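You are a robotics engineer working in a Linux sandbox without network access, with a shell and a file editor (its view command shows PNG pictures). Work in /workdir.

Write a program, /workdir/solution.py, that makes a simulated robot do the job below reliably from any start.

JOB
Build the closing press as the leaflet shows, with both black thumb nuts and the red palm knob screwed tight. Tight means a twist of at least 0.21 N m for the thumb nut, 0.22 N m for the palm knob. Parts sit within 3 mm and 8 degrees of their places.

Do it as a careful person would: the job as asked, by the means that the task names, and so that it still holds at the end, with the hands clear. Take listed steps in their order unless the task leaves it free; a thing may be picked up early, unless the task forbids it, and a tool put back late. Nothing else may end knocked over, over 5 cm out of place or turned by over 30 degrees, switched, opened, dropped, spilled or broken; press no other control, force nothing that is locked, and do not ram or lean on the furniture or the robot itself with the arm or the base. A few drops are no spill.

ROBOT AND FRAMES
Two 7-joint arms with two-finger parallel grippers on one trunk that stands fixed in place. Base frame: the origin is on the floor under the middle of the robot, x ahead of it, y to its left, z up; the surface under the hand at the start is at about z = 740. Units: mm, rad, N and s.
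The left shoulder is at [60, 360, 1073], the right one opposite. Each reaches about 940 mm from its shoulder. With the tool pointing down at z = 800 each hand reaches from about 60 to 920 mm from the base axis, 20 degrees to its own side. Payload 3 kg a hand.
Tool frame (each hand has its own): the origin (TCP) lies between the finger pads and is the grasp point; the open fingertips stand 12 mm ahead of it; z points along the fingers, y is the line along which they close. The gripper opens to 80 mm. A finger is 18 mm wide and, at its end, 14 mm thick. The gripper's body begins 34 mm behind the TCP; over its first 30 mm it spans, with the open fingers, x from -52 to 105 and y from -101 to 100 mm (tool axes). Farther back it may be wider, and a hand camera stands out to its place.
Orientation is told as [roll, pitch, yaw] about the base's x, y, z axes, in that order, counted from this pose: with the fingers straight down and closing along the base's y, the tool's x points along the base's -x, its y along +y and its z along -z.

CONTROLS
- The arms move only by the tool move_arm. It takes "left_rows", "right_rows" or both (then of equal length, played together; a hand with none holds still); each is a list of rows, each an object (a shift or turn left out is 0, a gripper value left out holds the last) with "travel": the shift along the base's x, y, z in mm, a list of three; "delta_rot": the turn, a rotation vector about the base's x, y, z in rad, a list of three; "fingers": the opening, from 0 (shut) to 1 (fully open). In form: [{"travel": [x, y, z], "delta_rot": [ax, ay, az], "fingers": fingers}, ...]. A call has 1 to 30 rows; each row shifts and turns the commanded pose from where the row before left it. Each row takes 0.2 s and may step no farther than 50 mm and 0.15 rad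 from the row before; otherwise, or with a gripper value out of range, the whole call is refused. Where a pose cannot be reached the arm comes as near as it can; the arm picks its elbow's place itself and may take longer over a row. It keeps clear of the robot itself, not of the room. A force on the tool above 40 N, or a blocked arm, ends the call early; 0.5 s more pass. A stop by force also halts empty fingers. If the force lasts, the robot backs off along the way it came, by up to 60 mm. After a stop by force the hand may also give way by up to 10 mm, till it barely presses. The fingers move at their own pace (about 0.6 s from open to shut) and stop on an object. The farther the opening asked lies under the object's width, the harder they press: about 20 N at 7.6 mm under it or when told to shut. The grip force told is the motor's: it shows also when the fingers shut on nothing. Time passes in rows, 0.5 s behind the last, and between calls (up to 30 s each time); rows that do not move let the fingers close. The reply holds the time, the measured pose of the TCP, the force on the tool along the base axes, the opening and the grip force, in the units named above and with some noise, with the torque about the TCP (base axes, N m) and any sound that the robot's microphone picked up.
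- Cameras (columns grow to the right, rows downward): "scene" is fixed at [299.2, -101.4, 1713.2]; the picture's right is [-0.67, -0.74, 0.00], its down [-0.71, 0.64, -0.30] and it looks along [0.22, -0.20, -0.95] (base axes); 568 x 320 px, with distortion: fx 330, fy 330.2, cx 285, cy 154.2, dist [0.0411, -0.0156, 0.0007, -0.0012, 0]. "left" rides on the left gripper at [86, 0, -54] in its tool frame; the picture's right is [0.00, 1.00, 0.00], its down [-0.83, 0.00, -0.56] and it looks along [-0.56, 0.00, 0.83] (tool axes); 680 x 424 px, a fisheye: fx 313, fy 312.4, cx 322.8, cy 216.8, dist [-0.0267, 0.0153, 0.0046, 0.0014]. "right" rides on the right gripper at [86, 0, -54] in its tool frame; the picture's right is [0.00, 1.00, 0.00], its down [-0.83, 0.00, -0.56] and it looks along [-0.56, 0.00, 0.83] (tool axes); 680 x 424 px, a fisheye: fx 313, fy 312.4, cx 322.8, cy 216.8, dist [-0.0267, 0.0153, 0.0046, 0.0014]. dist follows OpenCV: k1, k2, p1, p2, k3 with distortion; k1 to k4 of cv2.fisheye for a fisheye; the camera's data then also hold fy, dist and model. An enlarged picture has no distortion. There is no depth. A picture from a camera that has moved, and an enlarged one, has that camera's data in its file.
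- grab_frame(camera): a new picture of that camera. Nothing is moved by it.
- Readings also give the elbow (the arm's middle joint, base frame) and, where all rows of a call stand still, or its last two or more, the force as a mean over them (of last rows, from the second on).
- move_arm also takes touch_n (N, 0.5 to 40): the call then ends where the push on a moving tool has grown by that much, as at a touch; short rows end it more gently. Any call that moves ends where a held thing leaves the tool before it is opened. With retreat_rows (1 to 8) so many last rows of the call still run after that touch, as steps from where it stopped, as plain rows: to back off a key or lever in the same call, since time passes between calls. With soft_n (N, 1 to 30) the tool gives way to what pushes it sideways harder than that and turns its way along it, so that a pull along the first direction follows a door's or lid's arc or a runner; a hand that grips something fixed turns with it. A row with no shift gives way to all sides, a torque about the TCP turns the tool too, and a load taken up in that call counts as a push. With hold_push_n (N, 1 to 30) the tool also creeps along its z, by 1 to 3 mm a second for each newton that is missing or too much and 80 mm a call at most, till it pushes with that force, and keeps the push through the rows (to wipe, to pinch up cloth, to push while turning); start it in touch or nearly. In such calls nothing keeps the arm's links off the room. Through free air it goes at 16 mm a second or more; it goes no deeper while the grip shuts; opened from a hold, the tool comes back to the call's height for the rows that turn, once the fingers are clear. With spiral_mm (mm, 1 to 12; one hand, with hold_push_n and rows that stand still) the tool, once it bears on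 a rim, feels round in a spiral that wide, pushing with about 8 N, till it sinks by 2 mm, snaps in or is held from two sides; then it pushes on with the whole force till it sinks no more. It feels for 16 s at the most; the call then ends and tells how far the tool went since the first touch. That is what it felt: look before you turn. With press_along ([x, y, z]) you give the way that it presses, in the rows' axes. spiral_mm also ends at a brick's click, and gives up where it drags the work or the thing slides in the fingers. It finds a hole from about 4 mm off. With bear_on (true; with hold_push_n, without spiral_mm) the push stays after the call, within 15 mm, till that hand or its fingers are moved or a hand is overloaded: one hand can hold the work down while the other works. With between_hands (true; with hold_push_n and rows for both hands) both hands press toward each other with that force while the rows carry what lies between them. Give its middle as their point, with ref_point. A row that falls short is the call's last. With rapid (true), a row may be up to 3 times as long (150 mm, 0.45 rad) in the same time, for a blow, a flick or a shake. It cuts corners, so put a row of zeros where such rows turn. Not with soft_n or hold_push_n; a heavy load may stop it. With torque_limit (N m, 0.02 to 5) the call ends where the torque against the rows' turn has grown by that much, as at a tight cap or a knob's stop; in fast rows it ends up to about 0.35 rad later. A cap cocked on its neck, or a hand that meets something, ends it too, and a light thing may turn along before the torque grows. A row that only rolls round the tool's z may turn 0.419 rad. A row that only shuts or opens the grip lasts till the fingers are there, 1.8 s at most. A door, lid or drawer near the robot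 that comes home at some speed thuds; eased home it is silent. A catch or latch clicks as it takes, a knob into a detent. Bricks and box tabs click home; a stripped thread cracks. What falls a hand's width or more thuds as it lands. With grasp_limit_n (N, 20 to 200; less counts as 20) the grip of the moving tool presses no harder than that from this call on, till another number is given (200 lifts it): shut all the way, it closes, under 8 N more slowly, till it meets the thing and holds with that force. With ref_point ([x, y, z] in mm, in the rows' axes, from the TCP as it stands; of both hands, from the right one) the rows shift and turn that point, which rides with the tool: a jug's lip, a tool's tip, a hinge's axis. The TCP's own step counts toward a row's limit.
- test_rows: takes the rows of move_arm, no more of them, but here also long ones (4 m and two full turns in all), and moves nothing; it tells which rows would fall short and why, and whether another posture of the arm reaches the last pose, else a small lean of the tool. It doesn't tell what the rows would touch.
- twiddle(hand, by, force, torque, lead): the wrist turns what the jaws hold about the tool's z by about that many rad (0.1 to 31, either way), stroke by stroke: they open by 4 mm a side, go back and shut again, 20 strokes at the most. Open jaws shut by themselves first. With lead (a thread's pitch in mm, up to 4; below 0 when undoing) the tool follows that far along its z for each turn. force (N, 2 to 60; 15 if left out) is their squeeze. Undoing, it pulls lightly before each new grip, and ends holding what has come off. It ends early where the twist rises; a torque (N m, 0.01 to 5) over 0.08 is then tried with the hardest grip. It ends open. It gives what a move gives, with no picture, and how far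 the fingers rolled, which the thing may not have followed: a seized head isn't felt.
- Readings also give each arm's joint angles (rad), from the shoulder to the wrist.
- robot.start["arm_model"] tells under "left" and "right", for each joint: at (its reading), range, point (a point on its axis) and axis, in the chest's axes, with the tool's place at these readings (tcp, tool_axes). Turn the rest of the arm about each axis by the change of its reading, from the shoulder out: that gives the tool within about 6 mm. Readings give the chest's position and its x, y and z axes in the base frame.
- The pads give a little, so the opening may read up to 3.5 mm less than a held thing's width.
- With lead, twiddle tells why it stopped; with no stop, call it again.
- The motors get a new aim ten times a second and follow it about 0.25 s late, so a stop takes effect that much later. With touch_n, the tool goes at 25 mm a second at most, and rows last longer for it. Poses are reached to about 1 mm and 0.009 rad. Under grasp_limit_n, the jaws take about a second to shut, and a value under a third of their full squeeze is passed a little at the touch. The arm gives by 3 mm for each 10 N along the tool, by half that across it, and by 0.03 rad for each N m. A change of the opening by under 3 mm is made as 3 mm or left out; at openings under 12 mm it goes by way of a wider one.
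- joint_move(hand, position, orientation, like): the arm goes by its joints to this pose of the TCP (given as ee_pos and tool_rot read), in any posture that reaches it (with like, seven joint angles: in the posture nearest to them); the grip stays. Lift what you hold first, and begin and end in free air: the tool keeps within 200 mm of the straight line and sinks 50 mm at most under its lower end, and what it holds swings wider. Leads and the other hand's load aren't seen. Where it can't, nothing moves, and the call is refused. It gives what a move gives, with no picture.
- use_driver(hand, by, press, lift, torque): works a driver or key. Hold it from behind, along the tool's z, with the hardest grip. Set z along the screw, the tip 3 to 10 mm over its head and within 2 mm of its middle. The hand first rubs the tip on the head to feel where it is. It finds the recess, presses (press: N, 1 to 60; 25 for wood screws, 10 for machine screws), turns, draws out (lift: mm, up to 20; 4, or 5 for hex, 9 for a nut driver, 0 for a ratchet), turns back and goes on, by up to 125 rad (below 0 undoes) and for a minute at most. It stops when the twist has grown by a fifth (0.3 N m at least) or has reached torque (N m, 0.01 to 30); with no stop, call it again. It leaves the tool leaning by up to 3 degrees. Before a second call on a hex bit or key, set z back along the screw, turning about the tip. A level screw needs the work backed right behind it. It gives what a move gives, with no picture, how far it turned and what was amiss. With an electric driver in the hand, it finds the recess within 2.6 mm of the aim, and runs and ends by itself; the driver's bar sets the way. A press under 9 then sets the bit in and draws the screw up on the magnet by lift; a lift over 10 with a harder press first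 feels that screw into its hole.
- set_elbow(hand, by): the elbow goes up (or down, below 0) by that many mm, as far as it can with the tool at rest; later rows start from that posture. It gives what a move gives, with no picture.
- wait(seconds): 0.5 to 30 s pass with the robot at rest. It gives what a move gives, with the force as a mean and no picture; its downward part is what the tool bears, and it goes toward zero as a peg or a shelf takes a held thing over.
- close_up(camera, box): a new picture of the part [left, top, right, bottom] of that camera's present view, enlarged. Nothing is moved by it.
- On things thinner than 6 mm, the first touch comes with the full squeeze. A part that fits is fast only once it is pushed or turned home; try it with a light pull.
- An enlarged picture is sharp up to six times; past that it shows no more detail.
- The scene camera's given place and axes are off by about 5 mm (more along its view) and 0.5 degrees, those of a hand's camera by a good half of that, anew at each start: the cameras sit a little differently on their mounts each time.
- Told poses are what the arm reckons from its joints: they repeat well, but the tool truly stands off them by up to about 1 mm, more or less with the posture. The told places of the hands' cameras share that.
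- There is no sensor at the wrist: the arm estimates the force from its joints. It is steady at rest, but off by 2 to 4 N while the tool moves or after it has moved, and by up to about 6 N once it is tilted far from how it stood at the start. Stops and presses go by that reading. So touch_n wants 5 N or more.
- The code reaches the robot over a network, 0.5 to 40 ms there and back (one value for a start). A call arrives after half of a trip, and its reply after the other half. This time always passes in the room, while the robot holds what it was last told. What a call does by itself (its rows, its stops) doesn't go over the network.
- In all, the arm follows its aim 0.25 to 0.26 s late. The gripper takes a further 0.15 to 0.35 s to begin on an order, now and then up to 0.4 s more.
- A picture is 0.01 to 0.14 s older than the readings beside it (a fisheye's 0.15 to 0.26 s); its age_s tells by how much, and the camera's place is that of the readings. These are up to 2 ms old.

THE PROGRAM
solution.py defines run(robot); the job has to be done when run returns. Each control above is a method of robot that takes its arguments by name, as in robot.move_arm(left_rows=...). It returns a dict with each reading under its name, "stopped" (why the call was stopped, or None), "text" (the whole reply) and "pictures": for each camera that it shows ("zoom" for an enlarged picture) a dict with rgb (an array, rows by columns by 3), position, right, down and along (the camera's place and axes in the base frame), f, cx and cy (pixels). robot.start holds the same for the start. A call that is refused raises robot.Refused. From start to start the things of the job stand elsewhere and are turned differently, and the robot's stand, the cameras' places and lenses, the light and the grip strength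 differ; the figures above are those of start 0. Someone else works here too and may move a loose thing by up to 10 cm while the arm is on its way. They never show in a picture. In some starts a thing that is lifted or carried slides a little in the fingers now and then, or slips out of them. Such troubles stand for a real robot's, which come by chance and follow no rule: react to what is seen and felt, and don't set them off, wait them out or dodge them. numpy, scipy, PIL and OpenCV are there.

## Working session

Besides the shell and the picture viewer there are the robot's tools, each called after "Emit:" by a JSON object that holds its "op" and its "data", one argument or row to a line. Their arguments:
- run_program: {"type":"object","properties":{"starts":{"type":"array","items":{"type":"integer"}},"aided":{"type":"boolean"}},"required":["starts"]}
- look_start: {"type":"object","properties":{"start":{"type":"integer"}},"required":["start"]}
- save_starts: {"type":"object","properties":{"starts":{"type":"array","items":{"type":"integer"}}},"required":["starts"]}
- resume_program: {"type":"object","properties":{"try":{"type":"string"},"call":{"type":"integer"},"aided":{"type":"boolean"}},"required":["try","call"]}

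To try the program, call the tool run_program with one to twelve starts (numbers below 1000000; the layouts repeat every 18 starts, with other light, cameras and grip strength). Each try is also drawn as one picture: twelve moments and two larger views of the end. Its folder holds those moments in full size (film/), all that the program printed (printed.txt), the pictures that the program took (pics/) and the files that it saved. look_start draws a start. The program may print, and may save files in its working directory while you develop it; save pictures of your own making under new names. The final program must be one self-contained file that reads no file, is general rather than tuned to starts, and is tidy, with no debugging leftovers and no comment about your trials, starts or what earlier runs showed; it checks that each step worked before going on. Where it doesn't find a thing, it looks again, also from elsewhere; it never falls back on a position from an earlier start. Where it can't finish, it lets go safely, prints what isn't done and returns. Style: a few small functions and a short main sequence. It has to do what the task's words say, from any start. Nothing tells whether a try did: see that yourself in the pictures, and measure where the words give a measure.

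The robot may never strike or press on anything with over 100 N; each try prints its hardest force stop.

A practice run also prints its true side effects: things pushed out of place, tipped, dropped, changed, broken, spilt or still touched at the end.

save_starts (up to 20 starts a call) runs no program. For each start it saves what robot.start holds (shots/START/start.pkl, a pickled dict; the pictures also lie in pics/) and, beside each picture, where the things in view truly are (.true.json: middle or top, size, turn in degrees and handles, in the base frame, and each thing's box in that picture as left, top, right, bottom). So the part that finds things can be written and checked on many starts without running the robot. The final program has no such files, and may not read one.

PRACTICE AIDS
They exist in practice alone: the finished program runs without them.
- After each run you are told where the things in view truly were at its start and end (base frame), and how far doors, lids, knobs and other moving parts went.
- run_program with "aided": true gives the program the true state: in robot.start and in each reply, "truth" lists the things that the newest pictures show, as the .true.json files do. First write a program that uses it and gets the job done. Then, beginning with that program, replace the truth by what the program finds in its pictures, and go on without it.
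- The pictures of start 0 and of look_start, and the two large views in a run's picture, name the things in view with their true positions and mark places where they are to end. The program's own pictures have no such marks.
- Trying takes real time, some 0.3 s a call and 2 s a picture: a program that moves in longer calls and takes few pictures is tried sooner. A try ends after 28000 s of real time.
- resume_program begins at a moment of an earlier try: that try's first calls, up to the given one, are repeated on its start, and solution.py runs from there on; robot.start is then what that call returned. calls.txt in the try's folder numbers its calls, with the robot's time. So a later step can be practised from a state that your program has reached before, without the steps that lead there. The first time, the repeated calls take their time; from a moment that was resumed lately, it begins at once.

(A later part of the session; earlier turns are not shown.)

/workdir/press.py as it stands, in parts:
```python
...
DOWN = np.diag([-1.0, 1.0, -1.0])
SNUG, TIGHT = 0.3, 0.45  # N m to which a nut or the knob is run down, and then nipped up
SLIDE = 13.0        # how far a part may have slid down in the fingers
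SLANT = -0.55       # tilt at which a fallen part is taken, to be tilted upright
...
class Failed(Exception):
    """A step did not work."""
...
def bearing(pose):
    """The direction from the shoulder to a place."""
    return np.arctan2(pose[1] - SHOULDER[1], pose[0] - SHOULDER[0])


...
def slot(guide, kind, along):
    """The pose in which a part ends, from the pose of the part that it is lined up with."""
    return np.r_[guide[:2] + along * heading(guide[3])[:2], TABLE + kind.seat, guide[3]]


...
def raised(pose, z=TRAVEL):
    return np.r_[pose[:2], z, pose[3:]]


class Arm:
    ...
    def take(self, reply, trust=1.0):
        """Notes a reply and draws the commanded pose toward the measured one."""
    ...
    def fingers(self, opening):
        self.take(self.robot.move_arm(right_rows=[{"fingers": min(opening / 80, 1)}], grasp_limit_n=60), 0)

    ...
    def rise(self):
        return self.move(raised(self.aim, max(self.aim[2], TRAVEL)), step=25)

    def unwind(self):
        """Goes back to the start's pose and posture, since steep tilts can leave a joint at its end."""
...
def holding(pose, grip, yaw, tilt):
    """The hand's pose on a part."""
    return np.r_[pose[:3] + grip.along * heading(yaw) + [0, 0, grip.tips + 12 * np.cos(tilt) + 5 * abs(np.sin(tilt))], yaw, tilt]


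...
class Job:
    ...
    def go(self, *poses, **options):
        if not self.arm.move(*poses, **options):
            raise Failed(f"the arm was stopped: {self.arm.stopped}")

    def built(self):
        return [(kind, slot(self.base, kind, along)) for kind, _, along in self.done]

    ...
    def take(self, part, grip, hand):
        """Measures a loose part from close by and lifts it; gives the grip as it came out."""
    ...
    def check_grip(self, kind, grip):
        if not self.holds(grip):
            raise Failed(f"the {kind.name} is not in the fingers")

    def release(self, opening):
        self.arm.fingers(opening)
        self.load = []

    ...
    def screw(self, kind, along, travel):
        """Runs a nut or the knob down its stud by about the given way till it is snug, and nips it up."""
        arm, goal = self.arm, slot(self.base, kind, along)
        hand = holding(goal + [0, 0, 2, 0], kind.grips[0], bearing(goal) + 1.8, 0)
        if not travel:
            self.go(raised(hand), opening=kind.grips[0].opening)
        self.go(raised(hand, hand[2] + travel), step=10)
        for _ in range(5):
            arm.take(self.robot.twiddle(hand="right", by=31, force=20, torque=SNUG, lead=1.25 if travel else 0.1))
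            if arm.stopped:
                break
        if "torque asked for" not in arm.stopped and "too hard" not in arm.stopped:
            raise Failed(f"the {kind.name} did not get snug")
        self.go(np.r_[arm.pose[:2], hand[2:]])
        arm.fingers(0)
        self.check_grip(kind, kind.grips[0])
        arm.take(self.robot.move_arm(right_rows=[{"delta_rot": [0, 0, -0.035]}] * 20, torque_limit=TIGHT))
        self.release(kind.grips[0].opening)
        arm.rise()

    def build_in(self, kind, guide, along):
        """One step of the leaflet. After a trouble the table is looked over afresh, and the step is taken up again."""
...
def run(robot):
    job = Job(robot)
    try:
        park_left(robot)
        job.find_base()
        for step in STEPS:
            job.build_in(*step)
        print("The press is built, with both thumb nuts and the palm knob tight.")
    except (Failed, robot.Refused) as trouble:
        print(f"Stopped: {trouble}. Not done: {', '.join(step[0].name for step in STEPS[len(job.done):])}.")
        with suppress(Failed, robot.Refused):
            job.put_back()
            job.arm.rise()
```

View /workdir/runs/019_start149/film.png

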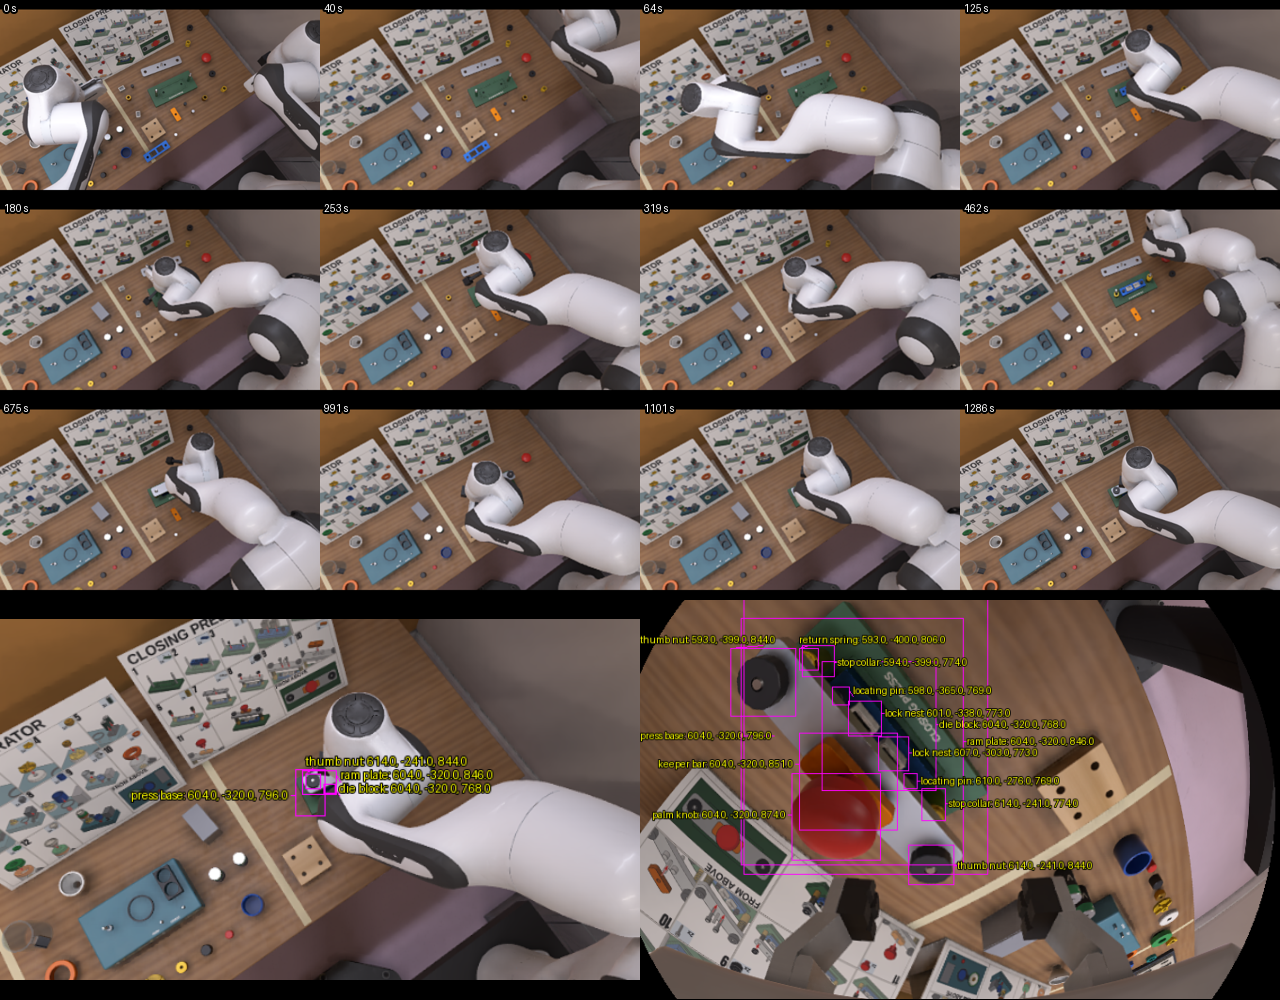

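```bash
cd /workdir; grep -h -E "twidd.*torque|torque_limit" runs/018_start1{09,30,32,36}/log.txt | sed -E 's/el\[[^]]*\]//; s/\{"right joints.*//' | cut -c1-360 | grep -v "gf0  *$" | head -50
```

```text
   #289 t507 twidd0{'by': 31, 'force': 20, 'torque': 0.3, 'lead': 1.25} -> [ 495.2 -469.3  856.5] rot[ 0.01 -0.01 -2.81] F[-2. -0.  0.] T[-0.09 -0.04  0.05] op45.4 gf0   {'fingers rolled': 20.071, 'strokes': 7}
   #290 t570 twidd0{'by': 31, 'force': 20, 'torque': 0.3, 'lead': 1.25} -> [ 495.1 -469.9  852.5] rot[-0.01 -0.02 -2.82] F[1. 0. 2.] T[-0.07  0.27  0.01] op45.4 gf0   {'fingers rolled': 15.708, 'strokes': 6}
   #291 t597 twidd0{'by': 31, 'force': 20, 'torque': 0.3, 'lead': 1.25} -> [ 495.4 -470.3  852.7] rot[-0.01  0.   -1.48] F[-1.  0.  2.] T[-0.1  -0.03 -0.03] op45.4 gf0  the twist at the wrist rose to the torque asked for {'fingers rolled': 2.182, 'strokes': 3}
   #294 t606 move_20{'torque_limit': 0.45} -> [ 495.3 -470.   852.6] rot[-0.    0.    1.47] F[ 0. -1.  1.] T[ 0.08 -0.02  0.  ] op27.8 gf23  stopped in row 4 (right hand): the torque grew by the amount asked; the commanded pose is now the measured one 
   #323 t711 twidd0{'by': 31, 'force': 20, 'torque': 0.3, 'lead': 1.25} -> [ 494.6 -309.6  857. ] rot[ 0.01  0.   -2.45] F[0. 0. 1.] T[-0.16  0.13  0.1 ] op43.4 gf0   {'fingers rolled': 20.071, 'strokes': 7}
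   #324 t773 twidd0{'by': 31, 'force': 20, 'torque': 0.3, 'lead': 1.25} -> [ 494.5 -309.4  854.4] rot[-0.01 -0.01 -2.46] F[ 1. -0.  1.] T[-0.02  0.14  0.07] op42.4 gf0   {'fingers rolled': 15.708, 'strokes': 6}
   #325 t798 twidd0{'by': 31, 'force': 20, 'torque': 0.3, 'lead': 1.25} -> [ 494.  -308.9  854.1] rot[-0.    0.01 -0.78] F[0. 0. 1.] T[ 0.03  0.1  -0.17] op42.4 gf0  the twist at the wrist rose to the torque asked for {'fingers rolled': 2.182, 'strokes': 3}
   #328 t809 move_20{'torque_limit': 0.45} -> [ 494.6 -309.4  852.4] rot[-0.   -0.    1.56] F[ 2. -1.  1.] T[ 0.16  0.17 -0.31] op27.4 gf18  stopped in row 12 (right hand): the torque grew by the amount asked; the commanded pose is now the measured one 
   #420 t999 twidd0{'by': 31, 'force': 20, 'torque': 0.3, 'lead': 1.25} -> [ 494.8 -389.4  886.6] rot[ 0.01 -0.   -1.77] F[-0.  0.  1.] T[ 0.01 -0.05  0.02] op65.2 gf0   {'fingers rolled': 19.199, 'strokes': 7}
   #421 t1065 twidd0{'by': 31, 'force': 20, 'torque': 0.3, 'lead': 1.25} -> [ 495.  -389.   883.6] rot[ 0.   -0.   -1.77] F[0. 0. 0.] T[-0.06  0.05 -0.01] op65.2 gf0   {'fingers rolled': 15.708, 'strokes': 6}
   #422 t1092 twidd0{'by': 31, 'force': 20, 'torque': 0.3, 'lead': 1.25} -> [ 494.5 -389.2  883.3] rot[ 0.01  0.   -0.74] F[-1.  0.  0.] T[-0.22 -0.04 -0.14] op66.0 gf0  the twist at the wrist rose to the torque asked for {'fingers rolled': 2.356, 'strokes': 3}
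   #425 t1099 move_20{'torque_limit': 0.45} -> [ 494.9 -389.1  883.3] rot[ 0.   -0.    1.69] F[-0.  0.  1.] T[-0.04 -0.03 -0.34] op43.0 gf22  stopped in row 3 (right hand): the torque grew by the amount asked; the commanded pose is now the measured one 
   #402 t707 twidd0{'by': 31, 'force': 20, 'torque': 0.3, 'lead': 1.25} -> [ 494.9 -370.4  855.6] rot[ 0.   -0.01 -1.74] F[ 2. -1.  0.] T[ 0.12  0.2  -0.04] op44.4 gf0   {'stops so far': '1, the hardest at 40 N', 'fingers rolled': 19.199, 'strokes': 7}
   #403 t771 twidd0{'by': 31, 'force': 20, 'torque': 0.3, 'lead': 1.25} -> [ 494.7 -370.5  852.7] rot[-0.01 -0.01 -1.74] F[ 2. -1.  1.] T[ 0.08  0.29 -0.07] op42.5 gf0   {'stops so far': '1, the hardest at 40 N', 'fingers rolled': 15.708, 'strokes': 6}
   #404 t806 twidd0{'by': 31, 'force': 20, 'torque': 0.3, 'lead': 1.25} -> [ 494.6 -370.4  851.8] rot[-0.    0.01  1.31] F[ 2. -0.  2.] T[ 0.15  0.33 -0.12] op42.5 gf0  the twist at the wrist rose to the torque asked for {'stops so far': '1, the hardest at 40 N', 'fingers rolled': 3.211, 'strokes': 4}
   #407 t816 move_20{'torque_limit': 0.45} -> [ 494.9 -369.9  853.5] rot[ 0.   -0.    1.12] F[1. 2. 3.] T[-0.1   0.46 -0.24] op27.3 gf29  stopped in row 20 (right hand): the torque grew by the amount asked; the commanded pose is now the measured one 
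   #436 t921 twidd0{'by': 31, 'force': 20, 'torque': 0.3, 'lead': 1.25} -> [ 494.6 -209.7  855.9] rot[ 0.01  0.01 -1.37] F[ 3. -1.  2.] T[ 0.28  0.43 -0.02] op45.1 gf0   {'stops so far': '1, the hardest at 40 N', 'fingers rolled': 19.199, 'strokes': 7}
   #437 t986 twidd0{'by': 31, 'force': 20, 'torque': 0.3, 'lead': 1.25} -> [ 494.7 -210.1  853.1] rot[ 0.01 -0.   -1.37] F[ 1. -1.  2.] T[ 0.14  0.11 -0.03] op44.7 gf0   {'stops so far': '1, the hardest at 40 N', 'fingers rolled': 15.708, 'strokes': 6}
   #438 t1012 twidd0{'by': 31, 'force': 20, 'torque': 0.3, 'lead': 1.25} -> [ 494.7 -210.4  852.8] rot[ 0.   -0.01 -0.3 ] F[ 0. -1.  1.] T[ 0.19  0.12 -0.14] op44.4 gf0  the twist at the wrist rose to the torque asked for {'stops so far': '1, the hardest at 40 N', 'fingers rolled': 2.478, 'strokes': 3}
   #441 t1022 move_20{'torque_limit': 0.45} -> [ 494.6 -210.   852.9] rot[ 0.   -0.    1.92] F[3. 0. 2.] T[ 0.09  0.17 -0.45] op27.3 gf35  stopped in row 8 (right hand): the torque grew by the amount asked; the commanded pose is now the measured one 
   #575 t1273 twidd0{'by': 31, 'force': 20, 'torque': 0.3, 'lead': 1.25} -> [ 496.2 -291.8  886.5] rot[ 0.01  0.   -1.39] F[0. 0. 1.] T[ 0.05  0.11 -0.1 ] op65.1 gf0   {'stops so far': '1, the hardest at 40 N', 'fingers rolled': 19.024, 'strokes': 7}
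   #576 t1341 twidd0{'by': 31, 'force': 20, 'torque': 0.3, 'lead': 1.25} -> [ 495.3 -289.9  882.5] rot[ 0.01  0.   -1.4 ] F[ 1. -1.  2.] T[ 0.06  0.11 -0.17] op64.9 gf0   {'stops so far': '1, the hardest at 40 N', 'fingers rolled': 15.708, 'strokes': 6}
   #577 t1368 twidd0{'by': 31, 'force': 20, 'torque': 0.3, 'lead': 1.25} -> [ 494.7 -290.4  882. ] rot[ 0.    0.   -0.55] F[ 2. -1.  1.] T[ 0.21  0.33 -0.15] op64.9 gf0  the twist at the wrist rose to the torque asked for {'stops so far': '1, the hardest at 40 N', 'fingers rolled': 2.461, 'strokes': 3}
   #580 t1376 move_20{'torque_limit': 0.45} -> [ 494.7 -290.   883.6] rot[0.   0.01 1.91] F[ 0. -0.  1.] T[ 0.14  0.14 -0.35] op42.7 gf35  stopped in row 3 (right hand): the torque grew by the amount asked; the commanded pose is now the measured one 
   #375 t658 twidd0{'by': 31, 'force': 20, 'torque': 0.3, 'lead': 1.25} -> [ 494.4 -369.9  855.9] rot[ 0.    0.01 -1.72] F[-2. -0.  1.] T[-0.04 -0.25 -0.24] op42.6 gf0   {'fingers rolled': 19.199, 'strokes': 7}
   #376 t720 twidd0{'by': 31, 'force': 20, 'torque': 0.3, 'lead': 1.25} -> [ 494.1 -370.1  852.9] rot[ 0.01 -0.01 -1.73] F[-2. -2.  2.] T[ 0.38  0.13 -0.06] op42.6 gf0   {'fingers rolled': 15.708, 'strokes': 6}
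   #377 t746 twidd0{'by': 31, 'force': 20, 'torque': 0.3, 'lead': 1.25} -> [ 493.6 -369.3  852.7] rot[ 0.   -0.01 -0.92] F[-1. -2.  1.] T[ 0.06 -0.2  -0.04] op42.6 gf0  the twist at the wrist rose to the torque asked for {'fingers rolled': 2.601, 'strokes': 3}
   #380 t757 move_20{'torque_limit': 0.45} -> [ 494.3 -369.3  852.9] rot[-0.    0.    1.33] F[-3. -2.  5.] T[ 0.53 -0.08 -0.34] op27.2 gf28  stopped in row 14 (right hand): the torque grew by the amount asked; the commanded pose is now the measured one 
   #409 t857 twidd0{'by': 31, 'force': 20, 'torque': 0.3, 'lead': 1.25} -> [ 494.4 -209.8  856.1] rot[ 0.01 -0.01 -1.54] F[ 1. -2.  1.] T[ 0.02 -0.06 -0.04] op44.8 gf0   {'fingers rolled': 19.373, 'strokes': 7}
   #410 t918 twidd0{'by': 31, 'force': 20, 'torque': 0.3, 'lead': 1.25} -> [ 493.8 -209.9  853.5] rot[ 0.    0.   -1.37] F[-0. -2.  2.] T[ 0.19 -0.05 -0.12] op44.8 gf0   {'fingers rolled': 15.533, 'strokes': 6}
   #411 t944 twidd0{'by': 31, 'force': 20, 'torque': 0.3, 'lead': 1.25} -> [ 494.3 -210.2  853. ] rot[ 0.    0.   -0.41] F[ 0. -2.  2.] T[ 0.3   0.03 -0.05] op43.5 gf0  the twist at the wrist rose to the torque asked for {'fingers rolled': 2.618, 'strokes': 3}
   #414 t954 move_20{'torque_limit': 0.45} -> [ 494.2 -211.5  853.3] rot[0.   0.   1.87] F[-3. -3.  2.] T[ 0.55 -0.42 -0.17] op27.2 gf25  stopped in row 9 (right hand): the torque grew by the amount asked; the commanded pose is now the measured one 
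   #506 t1143 twidd0{'by': 31, 'force': 20, 'torque': 0.3, 'lead': 1.25} -> [ 493.2 -290.5  887.9] rot[-0.02  0.   -1.54] F[-2. -3.  2.] T[ 0.28 -0.29 -0.1 ] op65.3 gf0   {'fingers rolled': 19.199, 'strokes': 7}
   #507 t1208 twidd0{'by': 31, 'force': 20, 'torque': 0.3, 'lead': 1.25} -> [ 493.6 -290.2  883.1] rot[-0.    0.01 -1.55] F[ 1. -4.  2.] T[ 0.47 -0.03 -0.17] op66.2 gf0   {'fingers rolled': 15.708, 'strokes': 6}
   #508 t1243 twidd0{'by': 31, 'force': 20, 'torque': 0.3, 'lead': 1.25} -> [ 493.2 -290.2  882. ] rot[0.   0.   1.49] F[-0. -3.  2.] T[ 0.34  0.02 -0.07] op65.9 gf0  the twist at the wrist rose to the torque asked for {'fingers rolled': 3.211, 'strokes': 4}
   #511 t1249 move_20{'torque_limit': 0.45} -> [ 493.2 -290.1  884.4] rot[ 0.   -0.    1.83] F[-1. -2.  2.] T[ 0.39 -0.12 -0.38] op42.9 gf28  stopped in row 5 (right hand): the torque grew by the amount asked; the commanded pose is now the measured one 
   #306 t534 twidd0{'by': 31, 'force': 20, 'torque': 0.3, 'lead': 1.25} -> [ 474.7 -407.3  855.9] rot[ 0.   -0.02 -1.8 ] F[1. 0. 2.] T[-0.11  0.15  0.02] op42.5 gf0   {'fingers rolled': 19.199, 'strokes': 7}
   #307 t597 twidd0{'by': 31, 'force': 20, 'torque': 0.3, 'lead': 1.25} -> [ 474.7 -407.2  852.2] rot[-0.01 -0.02 -1.8 ] F[2. 2. 0.] T[-0.17  0.34  0.  ] op42.5 gf0   {'fingers rolled': 15.708, 'strokes': 6}
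   #308 t624 twidd0{'by': 31, 'force': 20, 'torque': 0.3, 'lead': 1.25} -> [ 475.1 -407.6  851.7] rot[-0.02 -0.   -1.05] F[ 1. -0.  0.] T[0.15 0.22 0.1 ] op42.5 gf0  the twist at the wrist rose to the torque asked for {'fingers rolled': 2.601, 'strokes': 3}
   #311 t635 move_20{'torque_limit': 0.45} -> [ 474.8 -406.9  853.6] rot[-0.   -0.01  1.21] F[-1.  1. -0.] T[-0.11 -0.32 -0.04] op27.0 gf35  stopped in row 15 (right hand): the torque grew by the amount asked; the commanded pose is now the measured one 
   #340 t738 twidd0{'by': 31, 'force': 20, 'torque': 0.3, 'lead': 1.25} -> [ 465.6 -247.   856.3] rot[ 0.    0.   -1.43] F[1. 0. 0.] T[0.02 0.3  0.22] op45.3 gf0   {'fingers rolled': 19.199, 'strokes': 7}
   #341 t804 twidd0{'by': 31, 'force': 20, 'torque': 0.3, 'lead': 1.25} -> [ 465.5 -246.1  852.6] rot[ 0.01 -0.   -1.44] F[2. 1. 0.] T[-0.15  0.14  0.19] op45.6 gf0   {'fingers rolled': 15.708, 'strokes': 6}
   #342 t840 twidd0{'by': 31, 'force': 20, 'torque': 0.3, 'lead': 1.25} -> [ 465.7 -246.3  852.5] rot[-0.01 -0.01  1.06] F[1. 1. 1.] T[0.04 0.23 0.04] op45.3 gf0  the twist at the wrist rose to the torque asked for {'fingers rolled': 3.194, 'strokes': 4}
   #345 t847 move_20{'torque_limit': 0.45} -> [ 465.4 -246.3  852.9] rot[-0.    0.    1.77] F[ 2. -0. -0.] T[0.46 0.09 0.11] op27.3 gf35  stopped in row 10 (right hand): the torque grew by the amount asked; the commanded pose is now the measured one 
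   #437 t1042 twidd0{'by': 31, 'force': 20, 'torque': 0.3, 'lead': 1.25} -> [ 469.9 -326.6  887. ] rot[ 0.02 -0.   -1.6 ] F[ 3. -1. -1.] T[0.26 0.39 0.04] op65.1 gf0   {'fingers rolled': 19.199, 'strokes': 7}
   #438 t1109 twidd0{'by': 31, 'force': 20, 'torque': 0.3, 'lead': 1.25} -> [ 470.  -326.2  884.4] rot[ 0.   -0.01 -1.61] F[ 2.  1. -0.] T[-0.14  0.28  0.18] op65.1 gf0   {'fingers rolled': 15.708, 'strokes': 6}
   #439 t1137 twidd0{'by': 31, 'force': 20, 'torque': 0.3, 'lead': 1.25} -> [ 469.7 -326.4  883.2] rot[-0.01 -0.   -0.62] F[1. 2. 1.] T[-0.27  0.15 -0.04] op65.1 gf0  the twist at the wrist rose to the torque asked for {'fingers rolled': 2.356, 'strokes': 3}
   #442 t1145 move_20{'torque_limit': 0.45} -> [ 469.8 -326.3  883. ] rot[ 0.  -0.   1.8] F[1. 2. 1.] T[-0.05  0.06 -0.06] op42.5 gf35  stopped in row 4 (right hand): the torque grew by the amount asked; the commanded pose is now the measured one 
```

```bash
cd /workdir && sed -n 283,362p runs/019_start145/calls.txt | tr '\n' ';'; ls runs/019_start145/pics | sed -n 1,400p | tr '\n' ' ' | cut -c1-3000
```

```text
283 445.3 s move_arm;284 445.3 s close_up;285 446.9 s move_arm;286 446.9 s close_up;287 448.7 s move_arm;288 451.6 s move_arm;289 456.7 s move_arm;290 458.1 s move_arm;291 460.2 s move_arm;292 526.2 s twiddle;293 589.0 s twiddle;294 614.7 s twiddle;295 620.4 s move_arm;296 621.5 s move_arm;297 624.0 s move_arm;298 625.0 s move_arm;299 626.7 s move_arm;300 628.6 s move_arm;301 628.6 s close_up;302 630.1 s move_arm;303 630.2 s close_up;304 631.4 s move_arm;305 632.5 s move_arm;306 632.5 s close_up;307 634.1 s move_arm;308 634.1 s close_up;309 635.3 s move_arm;310 637.6 s move_arm;311 642.2 s joint_move;312 645.2 s move_arm;313 645.2 s grab_frame;314 647.1 s move_arm;315 647.1 s grab_frame;316 649.3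 s move_arm;317 649.3 s grab_frame;318 650.6 s move_arm;319 650.6 s grab_frame;320 653.0 s move_arm;321 653.0 s grab_frame;322 654.3 s move_arm;323 654.4 s grab_frame;324 656.3 s move_arm;325 656.3 s grab_frame;326 658.0 s move_arm;327 658.1 s grab_frame;328 659.8 s move_arm;329 659.8 s grab_frame;330 661.8 s move_arm;331 661.8 s grab_frame;332 663.1 s move_arm;333 663.1 s grab_frame;334 665.3 s move_arm;335 665.3 s grab_frame;336 666.8 s move_arm;337 666.9 s grab_frame;338 669.0 s move_arm;339 669.0 s grab_frame;340 671.0 s move_arm;341 671.0 s grab_frame;342 672.7 s move_arm;343 672.7 s grab_frame;344 693.6 s move_arm;345 693.6 s close_up;346 695.2 s move_arm;347 695.2 s close_up;348 697.4 s move_arm;349 700.1 s move_arm;350 712.2 s twiddle;351 713.3 s move_arm;352 714.9 s move_arm;353 716.0 s move_arm;354 717.0 s move_arm;355 718.7 s move_arm;356 720.6 s move_arm;357 720.6 s close_up;358 722.2 s move_arm;359 722.2 s close_up;360 723.4 s move_arm;361 724.9 s move_arm;362 724.9 s close_up;000_left.json 000_left.png 000_right.json 000_right.png 000_scene.json 000_scene.png 004_right.json 004_right.png 006_right.json 006_right.png 008_right.json 008_right.png 011_zoom.json 011_zoom.png 013_zoom.json 013_zoom.png 016_zoom.json 016_zoom.png 018_zoom.json 018_zoom.png 021_zoom.json 021_zoom.png 023_zoom.json 023_zoom.png 030_right.json 030_right.png 033_right.json 033_right.png 035_right.json 035_right.png 037_right.json 037_right.png 040_right.json 040_right.png 042_right.json 042_right.png 044_right.json 044_right.png 047_right.json 047_right.png 049_right.json 049_right.png 051_right.json 051_right.png 054_right.json 054_right.png 056_right.json 056_right.png 058_right.json 058_right.png 061_right.json 061_right.png 063_right.json 063_right.png 065_right.json 065_right.png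 069_zoom.json 069_zoom.png 072_zoom.json 072_zoom.png 080_zoom.json 080_zoom.png 082_zoom.json 082_zoom.png 089_zoom.json 089_zoom.png 092_zoom.json 092_zoom.png 095_zoom.json 095_zoom.png 097_zoom.json 097_zoom.png 104_zoom.json 104_zoom.png 107_zoom.json 107_zoom.png 114_zoom.json 114_zoom.png 116_zoom.json 116_zoom.png 119_zoom.json 119_zoom.png 121_zoom.json 121_zoom.png 128_zoom.json 128_zoom.png 131_zoom.json 131_zoom.png 138_zoom.json 138_zoom.png 140_zoom.json 140_zoom.png 143_zoom.json 143_zoom.png 146_zoom.json 146_zoom.png 152_zoom.json 152_zoom.png 155_zoom.json 155_zoom.png 161_zoom.json 161_zoom.png 164_zoom.json 164_zoom.png 167_zoom.json 167_zoom.png 169_zoom.json 169_zoom.png 177_zoom.json 177_zoom.png 179_zoom.json 179_zoom.png 186_zoom.json 186_zoom.png 188_zoom.json 188_zoom.png 192_zoom.json 192_zoom.png 194_zoom.json 194_zoom.png 200_zoom.json 200_zoom.png 202_zoom.json 202_zoom.png 212_zoom.json 212_zoom.png 214_zoom.json 214_zoom.png 217_zoom.json 217_zoom.png 219_zoom.json 219_zoom.png 226_zoom.json 226_zoom.png 228_zoom.json 228_zoom.png 237_zoom.json 237_zoom.png 239_zoom.json 239_zoom.png 242_zoom.json 242_zoom.png 244_zoom.json 244_zoom.png 251_zoom.json 251_zoom.png 253_zoom.json 253_zoom.png 262_zoom.json 262_zoom.png 264_zoom.json 264_zoom.png 267_zoom.json 267_zoom.png 269_zoom.json 269_zoom.png 276_zoom.json 276_zoom.png 278_zoom.json 278_zoom.png 287_zoom.json 287_zoom.png 289_zoom.json 289_zoom.png 292_zoom.json 292_zoom.png 294_zoom.json 294_zoom.png 300_zoom.json 300_zoom.png 303_zoom.json 303_zoom.png 309_zoom.json 309_zoom.png 311_zoom.json 311_zoom.png 314_zoom.json 314_zoom.png 316_zoom.json 316_zoom.png 323_zoom.json 323_zoom.png 325_zoom.json 325_zoom.png 343_zoom.json 343_zoom.png 345_zoom.json 345_zoom.png 348_zoom.json 348_zoom.png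 350_zoom.json 350_zoom.png 355_right.json 355_right.png 357_right.json 357_right.png 359_right.json 359_right.png 361_right.json 361_right.png 363_right.json 363_right.png 366_right.json 366_right.png 368_right.json 368_right.png 370_right.json 370_right.png 372_right.json 372_right.png 374_right.json 374_right.png 376_right.json 376_right.png 378_right.json 378_right.png 380_right.json 380
```

```bash
cd /workdir && grep -H -E "torque_limit" runs/018_start*/log.txt | grep -v "grew by" | cut -c1-260; echo; grep -h -E "twidd" runs/01[78]_start*/log.txt | sed -E 's/.*el\[[^]]*\] //; s/\{.*//' | sort | uniq -c; echo; grep -H "too hard" runs/01[78]_start*/log.txt | cut -c1-60 | head -20; python - <<'E'
import cv2,numpy as np
ims=[cv2.resize(cv2.imread(f'/workdir/runs/019_start145/pics/{n}_zoom.png'),(380,380),interpolation=cv2.INTER_AREA) for n in (343,345,348,350)]
cv2.imwrite('/workdir/pics/t.png',np.hstack(ims))
E
```

```text
runs/018_start128/log.txt:   #541 t1038 move_20{'torque_limit': 0.45} -> [ 403.2 -378.2  853. ] rot[0.   0.   1.06] F[ 0. -1. -0.] T[ 0.04 -0.1   0.19] op29.4 gf20 el[ 111. -368. 1395.]  {"right joints allow a turn about the tool's z of": [3.142, -2.618], 'sto

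    178  
      1 it turns too hard, or the strokes slip, at about 0.19 N m 
      1 it turns too hard, or the strokes slip, at about 0.38 N m 
      3 it turns too hard, or the strokes slip, at about 0.40 N m 
      1 it turns too hard, or the strokes slip, at about 0.44 N m 
      1 it turns too hard, or the strokes slip, at about 0.45 N m 
      1 it turns too hard, or the strokes slip, at about 0.46 N m 
      2 it turns too hard, or the strokes slip, at about 0.47 N m 
      3 it turns too hard, or the strokes slip, at about 0.48 N m 
      1 it turns too hard, or the strokes slip, at about 0.64 N m 
      2 the force on the tool passed its limit at 40 N (the readings are from after the stop); the commanded pose is now the measured one 
      3 the grip shut on nothing 
     20 the jaws are shut, and hold nothing 
     78 the twist at the wrist rose to the torque asked for 

runs/017_start109/log.txt:   #287 t615 twidd0{'by': 31, 'for
runs/017_start121/log.txt:   #379 t765 twidd0{'by': 31, 'for
runs/017_start125/log.txt:   #715 t1402 twidd0{'by': 31, 'fo
runs/017_start127/log.txt:   #288 t636 twidd0{'by': 31, 'for
runs/017_start127/log.txt:   #290 t703 twidd0{'by': 31, 'for
runs/017_start54/log.txt:   #509 t992 twidd0{'by': 31, 'forc
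runs/017_start58/log.txt:   #309 t680 twidd0{'by': 31, 'forc
runs/017_start58/log.txt:   #313 t915 twidd0{'by': 31, 'forc
runs/017_start58/log.txt:   #354 t1040 twidd0{'by': 31, 'for
runs/017_start58/log.txt:   #356 t1140 twidd0{'by': 31, 'for
runs/017_start58/log.txt:   #406 t1647 twidd0{'by': 31, 'for
runs/017_start58/log.txt:   #408 t1747 twidd0{'by': 31, 'for
runs/017_start58/log.txt:   #532 t2561 twidd0{'by': 3, 'forc
runs/017_start58/log.txt:LADDER palm knob 1.0 -0.2, -1.8, 1.
runs/017_start60/log.txt:   #346 t1076 twidd0{'by': 31, 'for
```

View /workdir/pics/t.png

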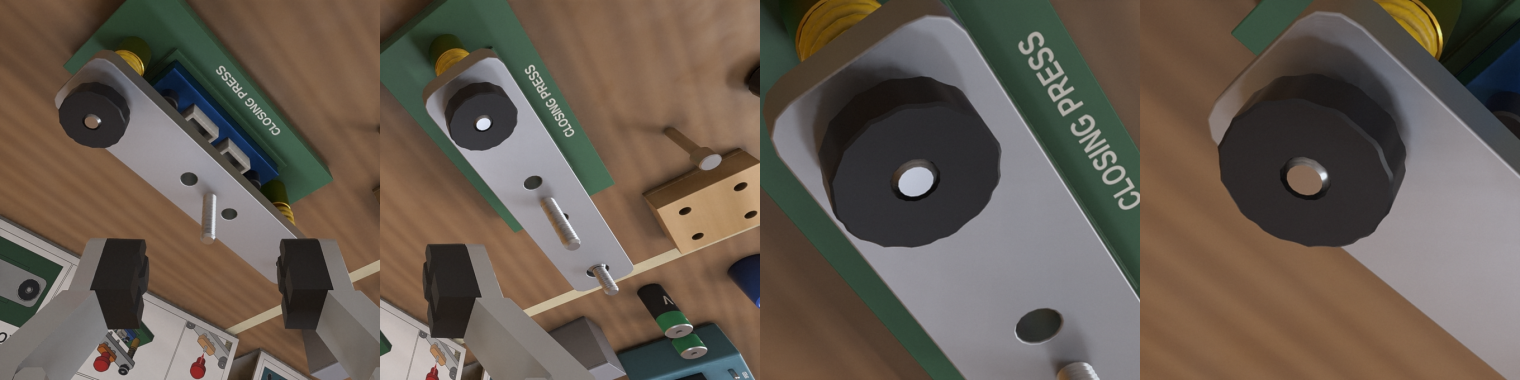

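```bash
cd /workdir && for f in runs/01[78]_start*/log.txt; do grep -n -B3 -A2 "passed its limit" $f | grep -E "spiral|touch_n|>lower" | sed -E 's/el\[[^]]*\]//; s/rot\[[^]]*\]//; s/\{"right joints[^]]*\]//; s/T\[[^]]*\]//' | cut -c1-215 | sed "s|^|${f:5:12} |"; done | head -60; echo; grep -h spiral runs/018_start*/log.txt | sed -E 's/.*el\[[^]]*\] //; s/\{"right joints[^]]*\]//' | cut -c1-150 | sed -E 's/[0-9.-]+/N/g' | sort | uniq -c
```

```text
017_start121 1433:   #907 t2727 move_7{'touch_n': 10} -> [ 499.1 -240.7  773.3]  F[-1. -0.  1.]  op23.8 gf0  stopped in row 2 (right hand): the force on the tool passed its limit at 40 N (the readings are from after the stop); t
017_start58/ 61-   #61 t105 move_7{'touch_n': 10} -> [ 354.5 -270.2  757.7]  F[1. 1. 0.]  op44.9 gf0   }
017_start58/ 151- >lower t204 #130 (lock nest [ 495.53 -307.99  791.21    1.58    0.  ])
017_start58/ 153-   #132 t208 move_14{'touch_n': 7} -> [ 496.1 -307.3  800.5]  F[ 0. -1.  2.]  op18.6 gf25  stopped in row 9 (right hand): the force on the tool changed by as much as was asked; the commanded pose now lies on the
017_start58/ 154:   #133 t217 move_3{'hold_push_n': 8, 'spiral_mm': 4, 'press_along': [0, 0, -1]} -> [ 495.2 -308.6  788.2]  F[-0.  1.  2.]  op18.6 gf25  stopped in row 3 (right hand): the force on the tool passed its limit at 4
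017_start58/ 155-   #134 t218 move_3{'touch_n': 7} -> [ 495.6 -309.   789.3]  F[0. 1. 0.]  op18.6 gf25   , 'stops so far': '2, the hardest at 40 N'}
017_start60/ 400-   #337 t750 move_13{'touch_n': 10} -> [ 495.1 -371.3  858.5]  F[ 0. -0.  0.]  op38.8 gf0   }
017_start60/ 402-   #339 t756 move_3{'hold_push_n': 8, 'spiral_mm': 4, 'press_along': [0, 0, -1]} -> [ 491.7 -368.5  858. ]  F[-0. -2.  0.]  op28.1 gf23  stopped in row 3 (right hand): it sank and bears again, or is held from tw
018_start122 444-   #300 t489 move_30{'touch_n': 10} -> [ 425.8 -441.4  815. ]  F[-0.  0. -1.]  op30.8 gf0   }
018_start122 445:   #301 t493 move_17{'touch_n': 10} -> [ 425.5 -441.2  755.5]  F[ 0.  0. -0.]  op30.8 gf0  stopped in row 17 (right hand): the force on the tool passed its limit at 40 N (the readings are from after the stop); t
018_start128 434- >lower t586 #344 (lock nest [ 421.55 -281.3   791.     -1.74    0.  ])
018_start128 436-   #346 t590 move_14{'touch_n': 7} -> [ 421.6 -281.2  803.2]  F[ 0. -0.  0.]  op18.5 gf20  stopped in row 8 (right hand): the force on the tool changed by as much as was asked; the commanded pose now lies on the
018_start128 437:   #347 t594 move_3{'hold_push_n': 8, 'spiral_mm': 4, 'press_along': [0, 0, -1]} -> [ 422.7 -280.3  788.4]  F[1. 0. 2.]  op18.5 gf20  stopped in row 3 (right hand): the force on the tool passed its limit at 40 N
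018_start128 438-   #348 t595 move_3{'touch_n': 7} -> [ 422.6 -280.5  789.2]  F[1. 0. 1.]  op18.5 gf20   , 'stops so far': '1, the hardest at 40 N'}
018_start130 154- >lower t210 #132 (lock nest [ 494.26 -307.99  790.59    1.57    0.  ])
018_start130 156-   #134 t215 move_14{'touch_n': 7} -> [ 494.5 -307.9  799.9]  F[ 2.  1. -1.]  op18.5 gf35  stopped in row 10 (right hand): the force on the tool changed by as much as was asked; the commanded pose now lies on th
018_start130 157:   #135 t221 move_3{'hold_push_n': 8, 'spiral_mm': 4, 'press_along': [0, 0, -1]} -> [ 495.7 -308.6  788.5]  F[0. 1. 3.]  op18.5 gf36  stopped in row 3 (right hand): the force on the tool passed its limit at 40 N
018_start130 158-   #136 t222 move_3{'touch_n': 7} -> [ 495.8 -308.6  788.5]  F[0. 0. 2.]  op18.5 gf35   , 'stops so far': '1, the hardest at 40 N'}

      3  , 'the right tool went since the first touch': [N, N, N]}
      6 stopped in row N (right hand): it sank and bears again, or is held from two sides; the commanded pose is now the measured one , 'the right tool went s
      2 stopped in row N (right hand): the force on the tool passed its limit at N N (the readings are from after the stop); the commanded pose is now the me
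```

```bash
cd /workdir && python - <<'E'
s=open('press.py').read()
def rep(a,b):
    global s
    assert s.count(a)==1,a
    s=s.replace(a,b)
rep('''SNUG, TIGHT = 0.3, 0.45  # N m to which a nut or the knob is run down, and then nipped up
''','''SNUG = 0.3          # N m to which a nut or the knob is run down
NIPS = (0.45, 0.45, 0.38, 0.3)  # N m to which it is then tightened: the first that the fingers can pass on
''')
rep('''        self.go(np.r_[arm.pose[:2], hand[2:]])
        arm.fingers(0)
        self.check_grip(kind, kind.grips[0])
        arm.take(self.robot.move_arm(right_rows=[{"delta_rot": [0, 0, -0.035]}] * 20, torque_limit=TIGHT))
        self.release(kind.grips[0].opening)
        arm.rise()
''','''        self.nip(kind, np.r_[arm.pose[:2], hand[2:]])
        arm.rise()

    def nip(self, kind, hand):
        """Turns a snug nut or knob on with the hardest grip, till the wrist feels that it is tight."""
        arm, grip = self.arm, kind.grips[0]
        for torque in NIPS:
            self.go(hand)
            arm.fingers(0)
            self.check_grip(kind, grip)
            arm.take(self.robot.move_arm(right_rows=[{"delta_rot": [0, 0, -0.035]}] * 20, torque_limit=torque))
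            tight = "torque grew" in arm.stopped
            self.release(grip.opening)
            if tight:
                return print(f"The {kind.name} is tightened to {torque} N m.")
        raise Failed(f"the {kind.name} did not get tight")
''')
rep('''        print("The press is built, with both thumb nuts and the palm knob tight.")
''','''        job.arm.unwind()
        print("The press is built.")
''')
open('press.py','w').write(s)
E
python -c "import press" && cp press.py press_020.py && cp press.py solution.py; sed -n '/def screw/,$p' press.py
```

```text
    def screw(self, kind, along, travel):
        """Runs a nut or the knob down its stud by about the given way till it is snug, and nips it up."""
        arm, goal = self.arm, slot(self.base, kind, along)
        hand = holding(goal + [0, 0, 2, 0], kind.grips[0], bearing(goal) + 1.8, 0)
        if not travel:
            self.go(raised(hand), opening=kind.grips[0].opening)
        self.go(raised(hand, hand[2] + travel), step=10)
        for _ in range(5):
            arm.take(self.robot.twiddle(hand="right", by=31, force=20, torque=SNUG, lead=1.25 if travel else 0.1))
            if arm.stopped:
                break
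        if "torque asked for" not in arm.stopped and "too hard" not in arm.stopped:
            raise Failed(f"the {kind.name} did not get snug")
        self.nip(kind, np.r_[arm.pose[:2], hand[2:]])
        arm.rise()

    def nip(self, kind, hand):
        """Turns a snug nut or knob on with the hardest grip, till the wrist feels that it is tight."""
        arm, grip = self.arm, kind.grips[0]
        for torque in NIPS:
            self.go(hand)
            arm.fingers(0)
            self.check_grip(kind, grip)
            arm.take(self.robot.move_arm(right_rows=[{"delta_rot": [0, 0, -0.035]}] * 20, torque_limit=torque))
            tight = "torque grew" in arm.stopped
            self.release(grip.opening)
            if tight:
                return print(f"The {kind.name} is tightened to {torque} N m.")
        raise Failed(f"the {kind.name} did not get tight")

    def build_in(self, kind, guide, along):
        """One step of the leaflet. After a trouble the table is looked over afresh, and the step is taken up again."""
        left, threaded, self.bumps = None, kind in (NUT, KNOB), []
        for self.attempt in range(TRIES):
            try:
                if self.attempt or not self.surveys:
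                    self.put_back()
                    self.survey()
                if fresh := not (left and kind in self.missing):
                    left = None
                    left = self.bring(kind, guide, along)
                else:
                    left = left[0], self.over_place(kind, guide, along, *left)
                if threaded:
                    self.screw(kind, along, fresh * (kind.let_go - kind.seat))
                    self.over_place(kind, guide, along, *left)
                elif not fresh and not self.seated(kind, along, left[1]):
                    self.jog(*left)
                if not self.seated(kind, along, left[1]):
                    raise Failed(f"the {kind.name} is not at its place")
                return self.done.append((kind, guide, along))
            except (Failed, self.robot.Refused) as trouble:
                print(f"Looking again: {trouble}.")
        raise Failed(f"the {kind.name} could not be built in")


def park_left(robot):
    way = np.array([450, 300, 1120]) - robot.start["left_ee_pos"]
    robot.move_arm(left_rows=[{"travel": (way / 14).tolist()}] * 14)


def run(robot):
    job = Job(robot)
    try:
        park_left(robot)
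        job.find_base()
        for step in STEPS:
            job.build_in(*step)
        job.arm.unwind()
        print("The press is built.")
    except (Failed, robot.Refused) as trouble:
        print(f"Stopped: {trouble}. Not done: {', '.join(step[0].name for step in STEPS[len(job.done):])}.")
        with suppress(Failed, robot.Refused):
            job.put_back()
            job.arm.rise()
```

```bash
cd /workdir && python - <<'E'
s=open('press.py').read()
old=s[s.index("    def screw("):s.index("    def build_in(")]
new='''    def run_down(self, kind, lead):
        """Turns a nut or the knob down its stud till it is snug."""
        arm = self.arm
        for _ in range(5):
            arm.take(self.robot.twiddle(hand="right", by=31, force=20, torque=SNUG, lead=lead))
            if arm.stopped:
                break
        if "torque asked for" not in arm.stopped and "too hard" not in arm.stopped:
            raise Failed(f"the {kind.name} did not get snug")

    def nip(self, kind, hand, torque):
        """Turns a snug nut or knob on with the hardest grip; True if the twist rose to the given torque."""
        arm, grip = self.arm, kind.grips[0]
        self.go(hand)
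        arm.fingers(0)
        self.check_grip(kind, grip)
        arm.take(self.robot.move_arm(right_rows=[{"delta_rot": [0, 0, -0.035]}] * 20, torque_limit=torque))
        tight = "torque grew" in arm.stopped
        self.release(grip.opening)
        return tight

    def screw(self, kind, along, travel):
        """Screws a nut or the knob tight that has about the given way to go down its stud."""
        arm, goal = self.arm, slot(self.base, kind, along)
        hand = holding(goal + [0, 0, 2, 0], kind.grips[0], bearing(goal) + 1.8, 0)
        if not travel:
            self.go(raised(hand), opening=kind.grips[0].opening)
        for torque in NIPS:
            self.go(raised(hand, hand[2] + travel), step=10)
            self.run_down(kind, PITCH if travel else 0.1)
            hand, travel = np.r_[arm.pose[:2], hand[2:]], 0
            if self.nip(kind, hand, torque):
                print(f"The {kind.name} is tightened to {torque} N m.")
                arm.rise()
                return
        raise Failed(f"the {kind.name} did not get tight")

'''
s=s.replace(old,new)
s=s.replace('''SNUG = 0.3          # N m to which a nut or the knob is run down
NIPS = (0.45, 0.45, 0.38, 0.3)  # N m to which it is then tightened: the first that the fingers can pass on
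''','''PITCH = 1.25        # of the studs' thread
SNUG = 0.3          # N m to which a nut or the knob is run down
NIPS = (0.45, 0.45, 0.38, 0.3)  # N m to which it is then tightened: the first that the fingers can pass on
''')
open('press.py','w').write(s)
E
python -c "import press" && cp press.py press_020.py && cp press.py solution.py; rm -rf runs/01[2-5]_start*/pics runs/017_start120; du -sh runs
```

```text
15G	runs
```

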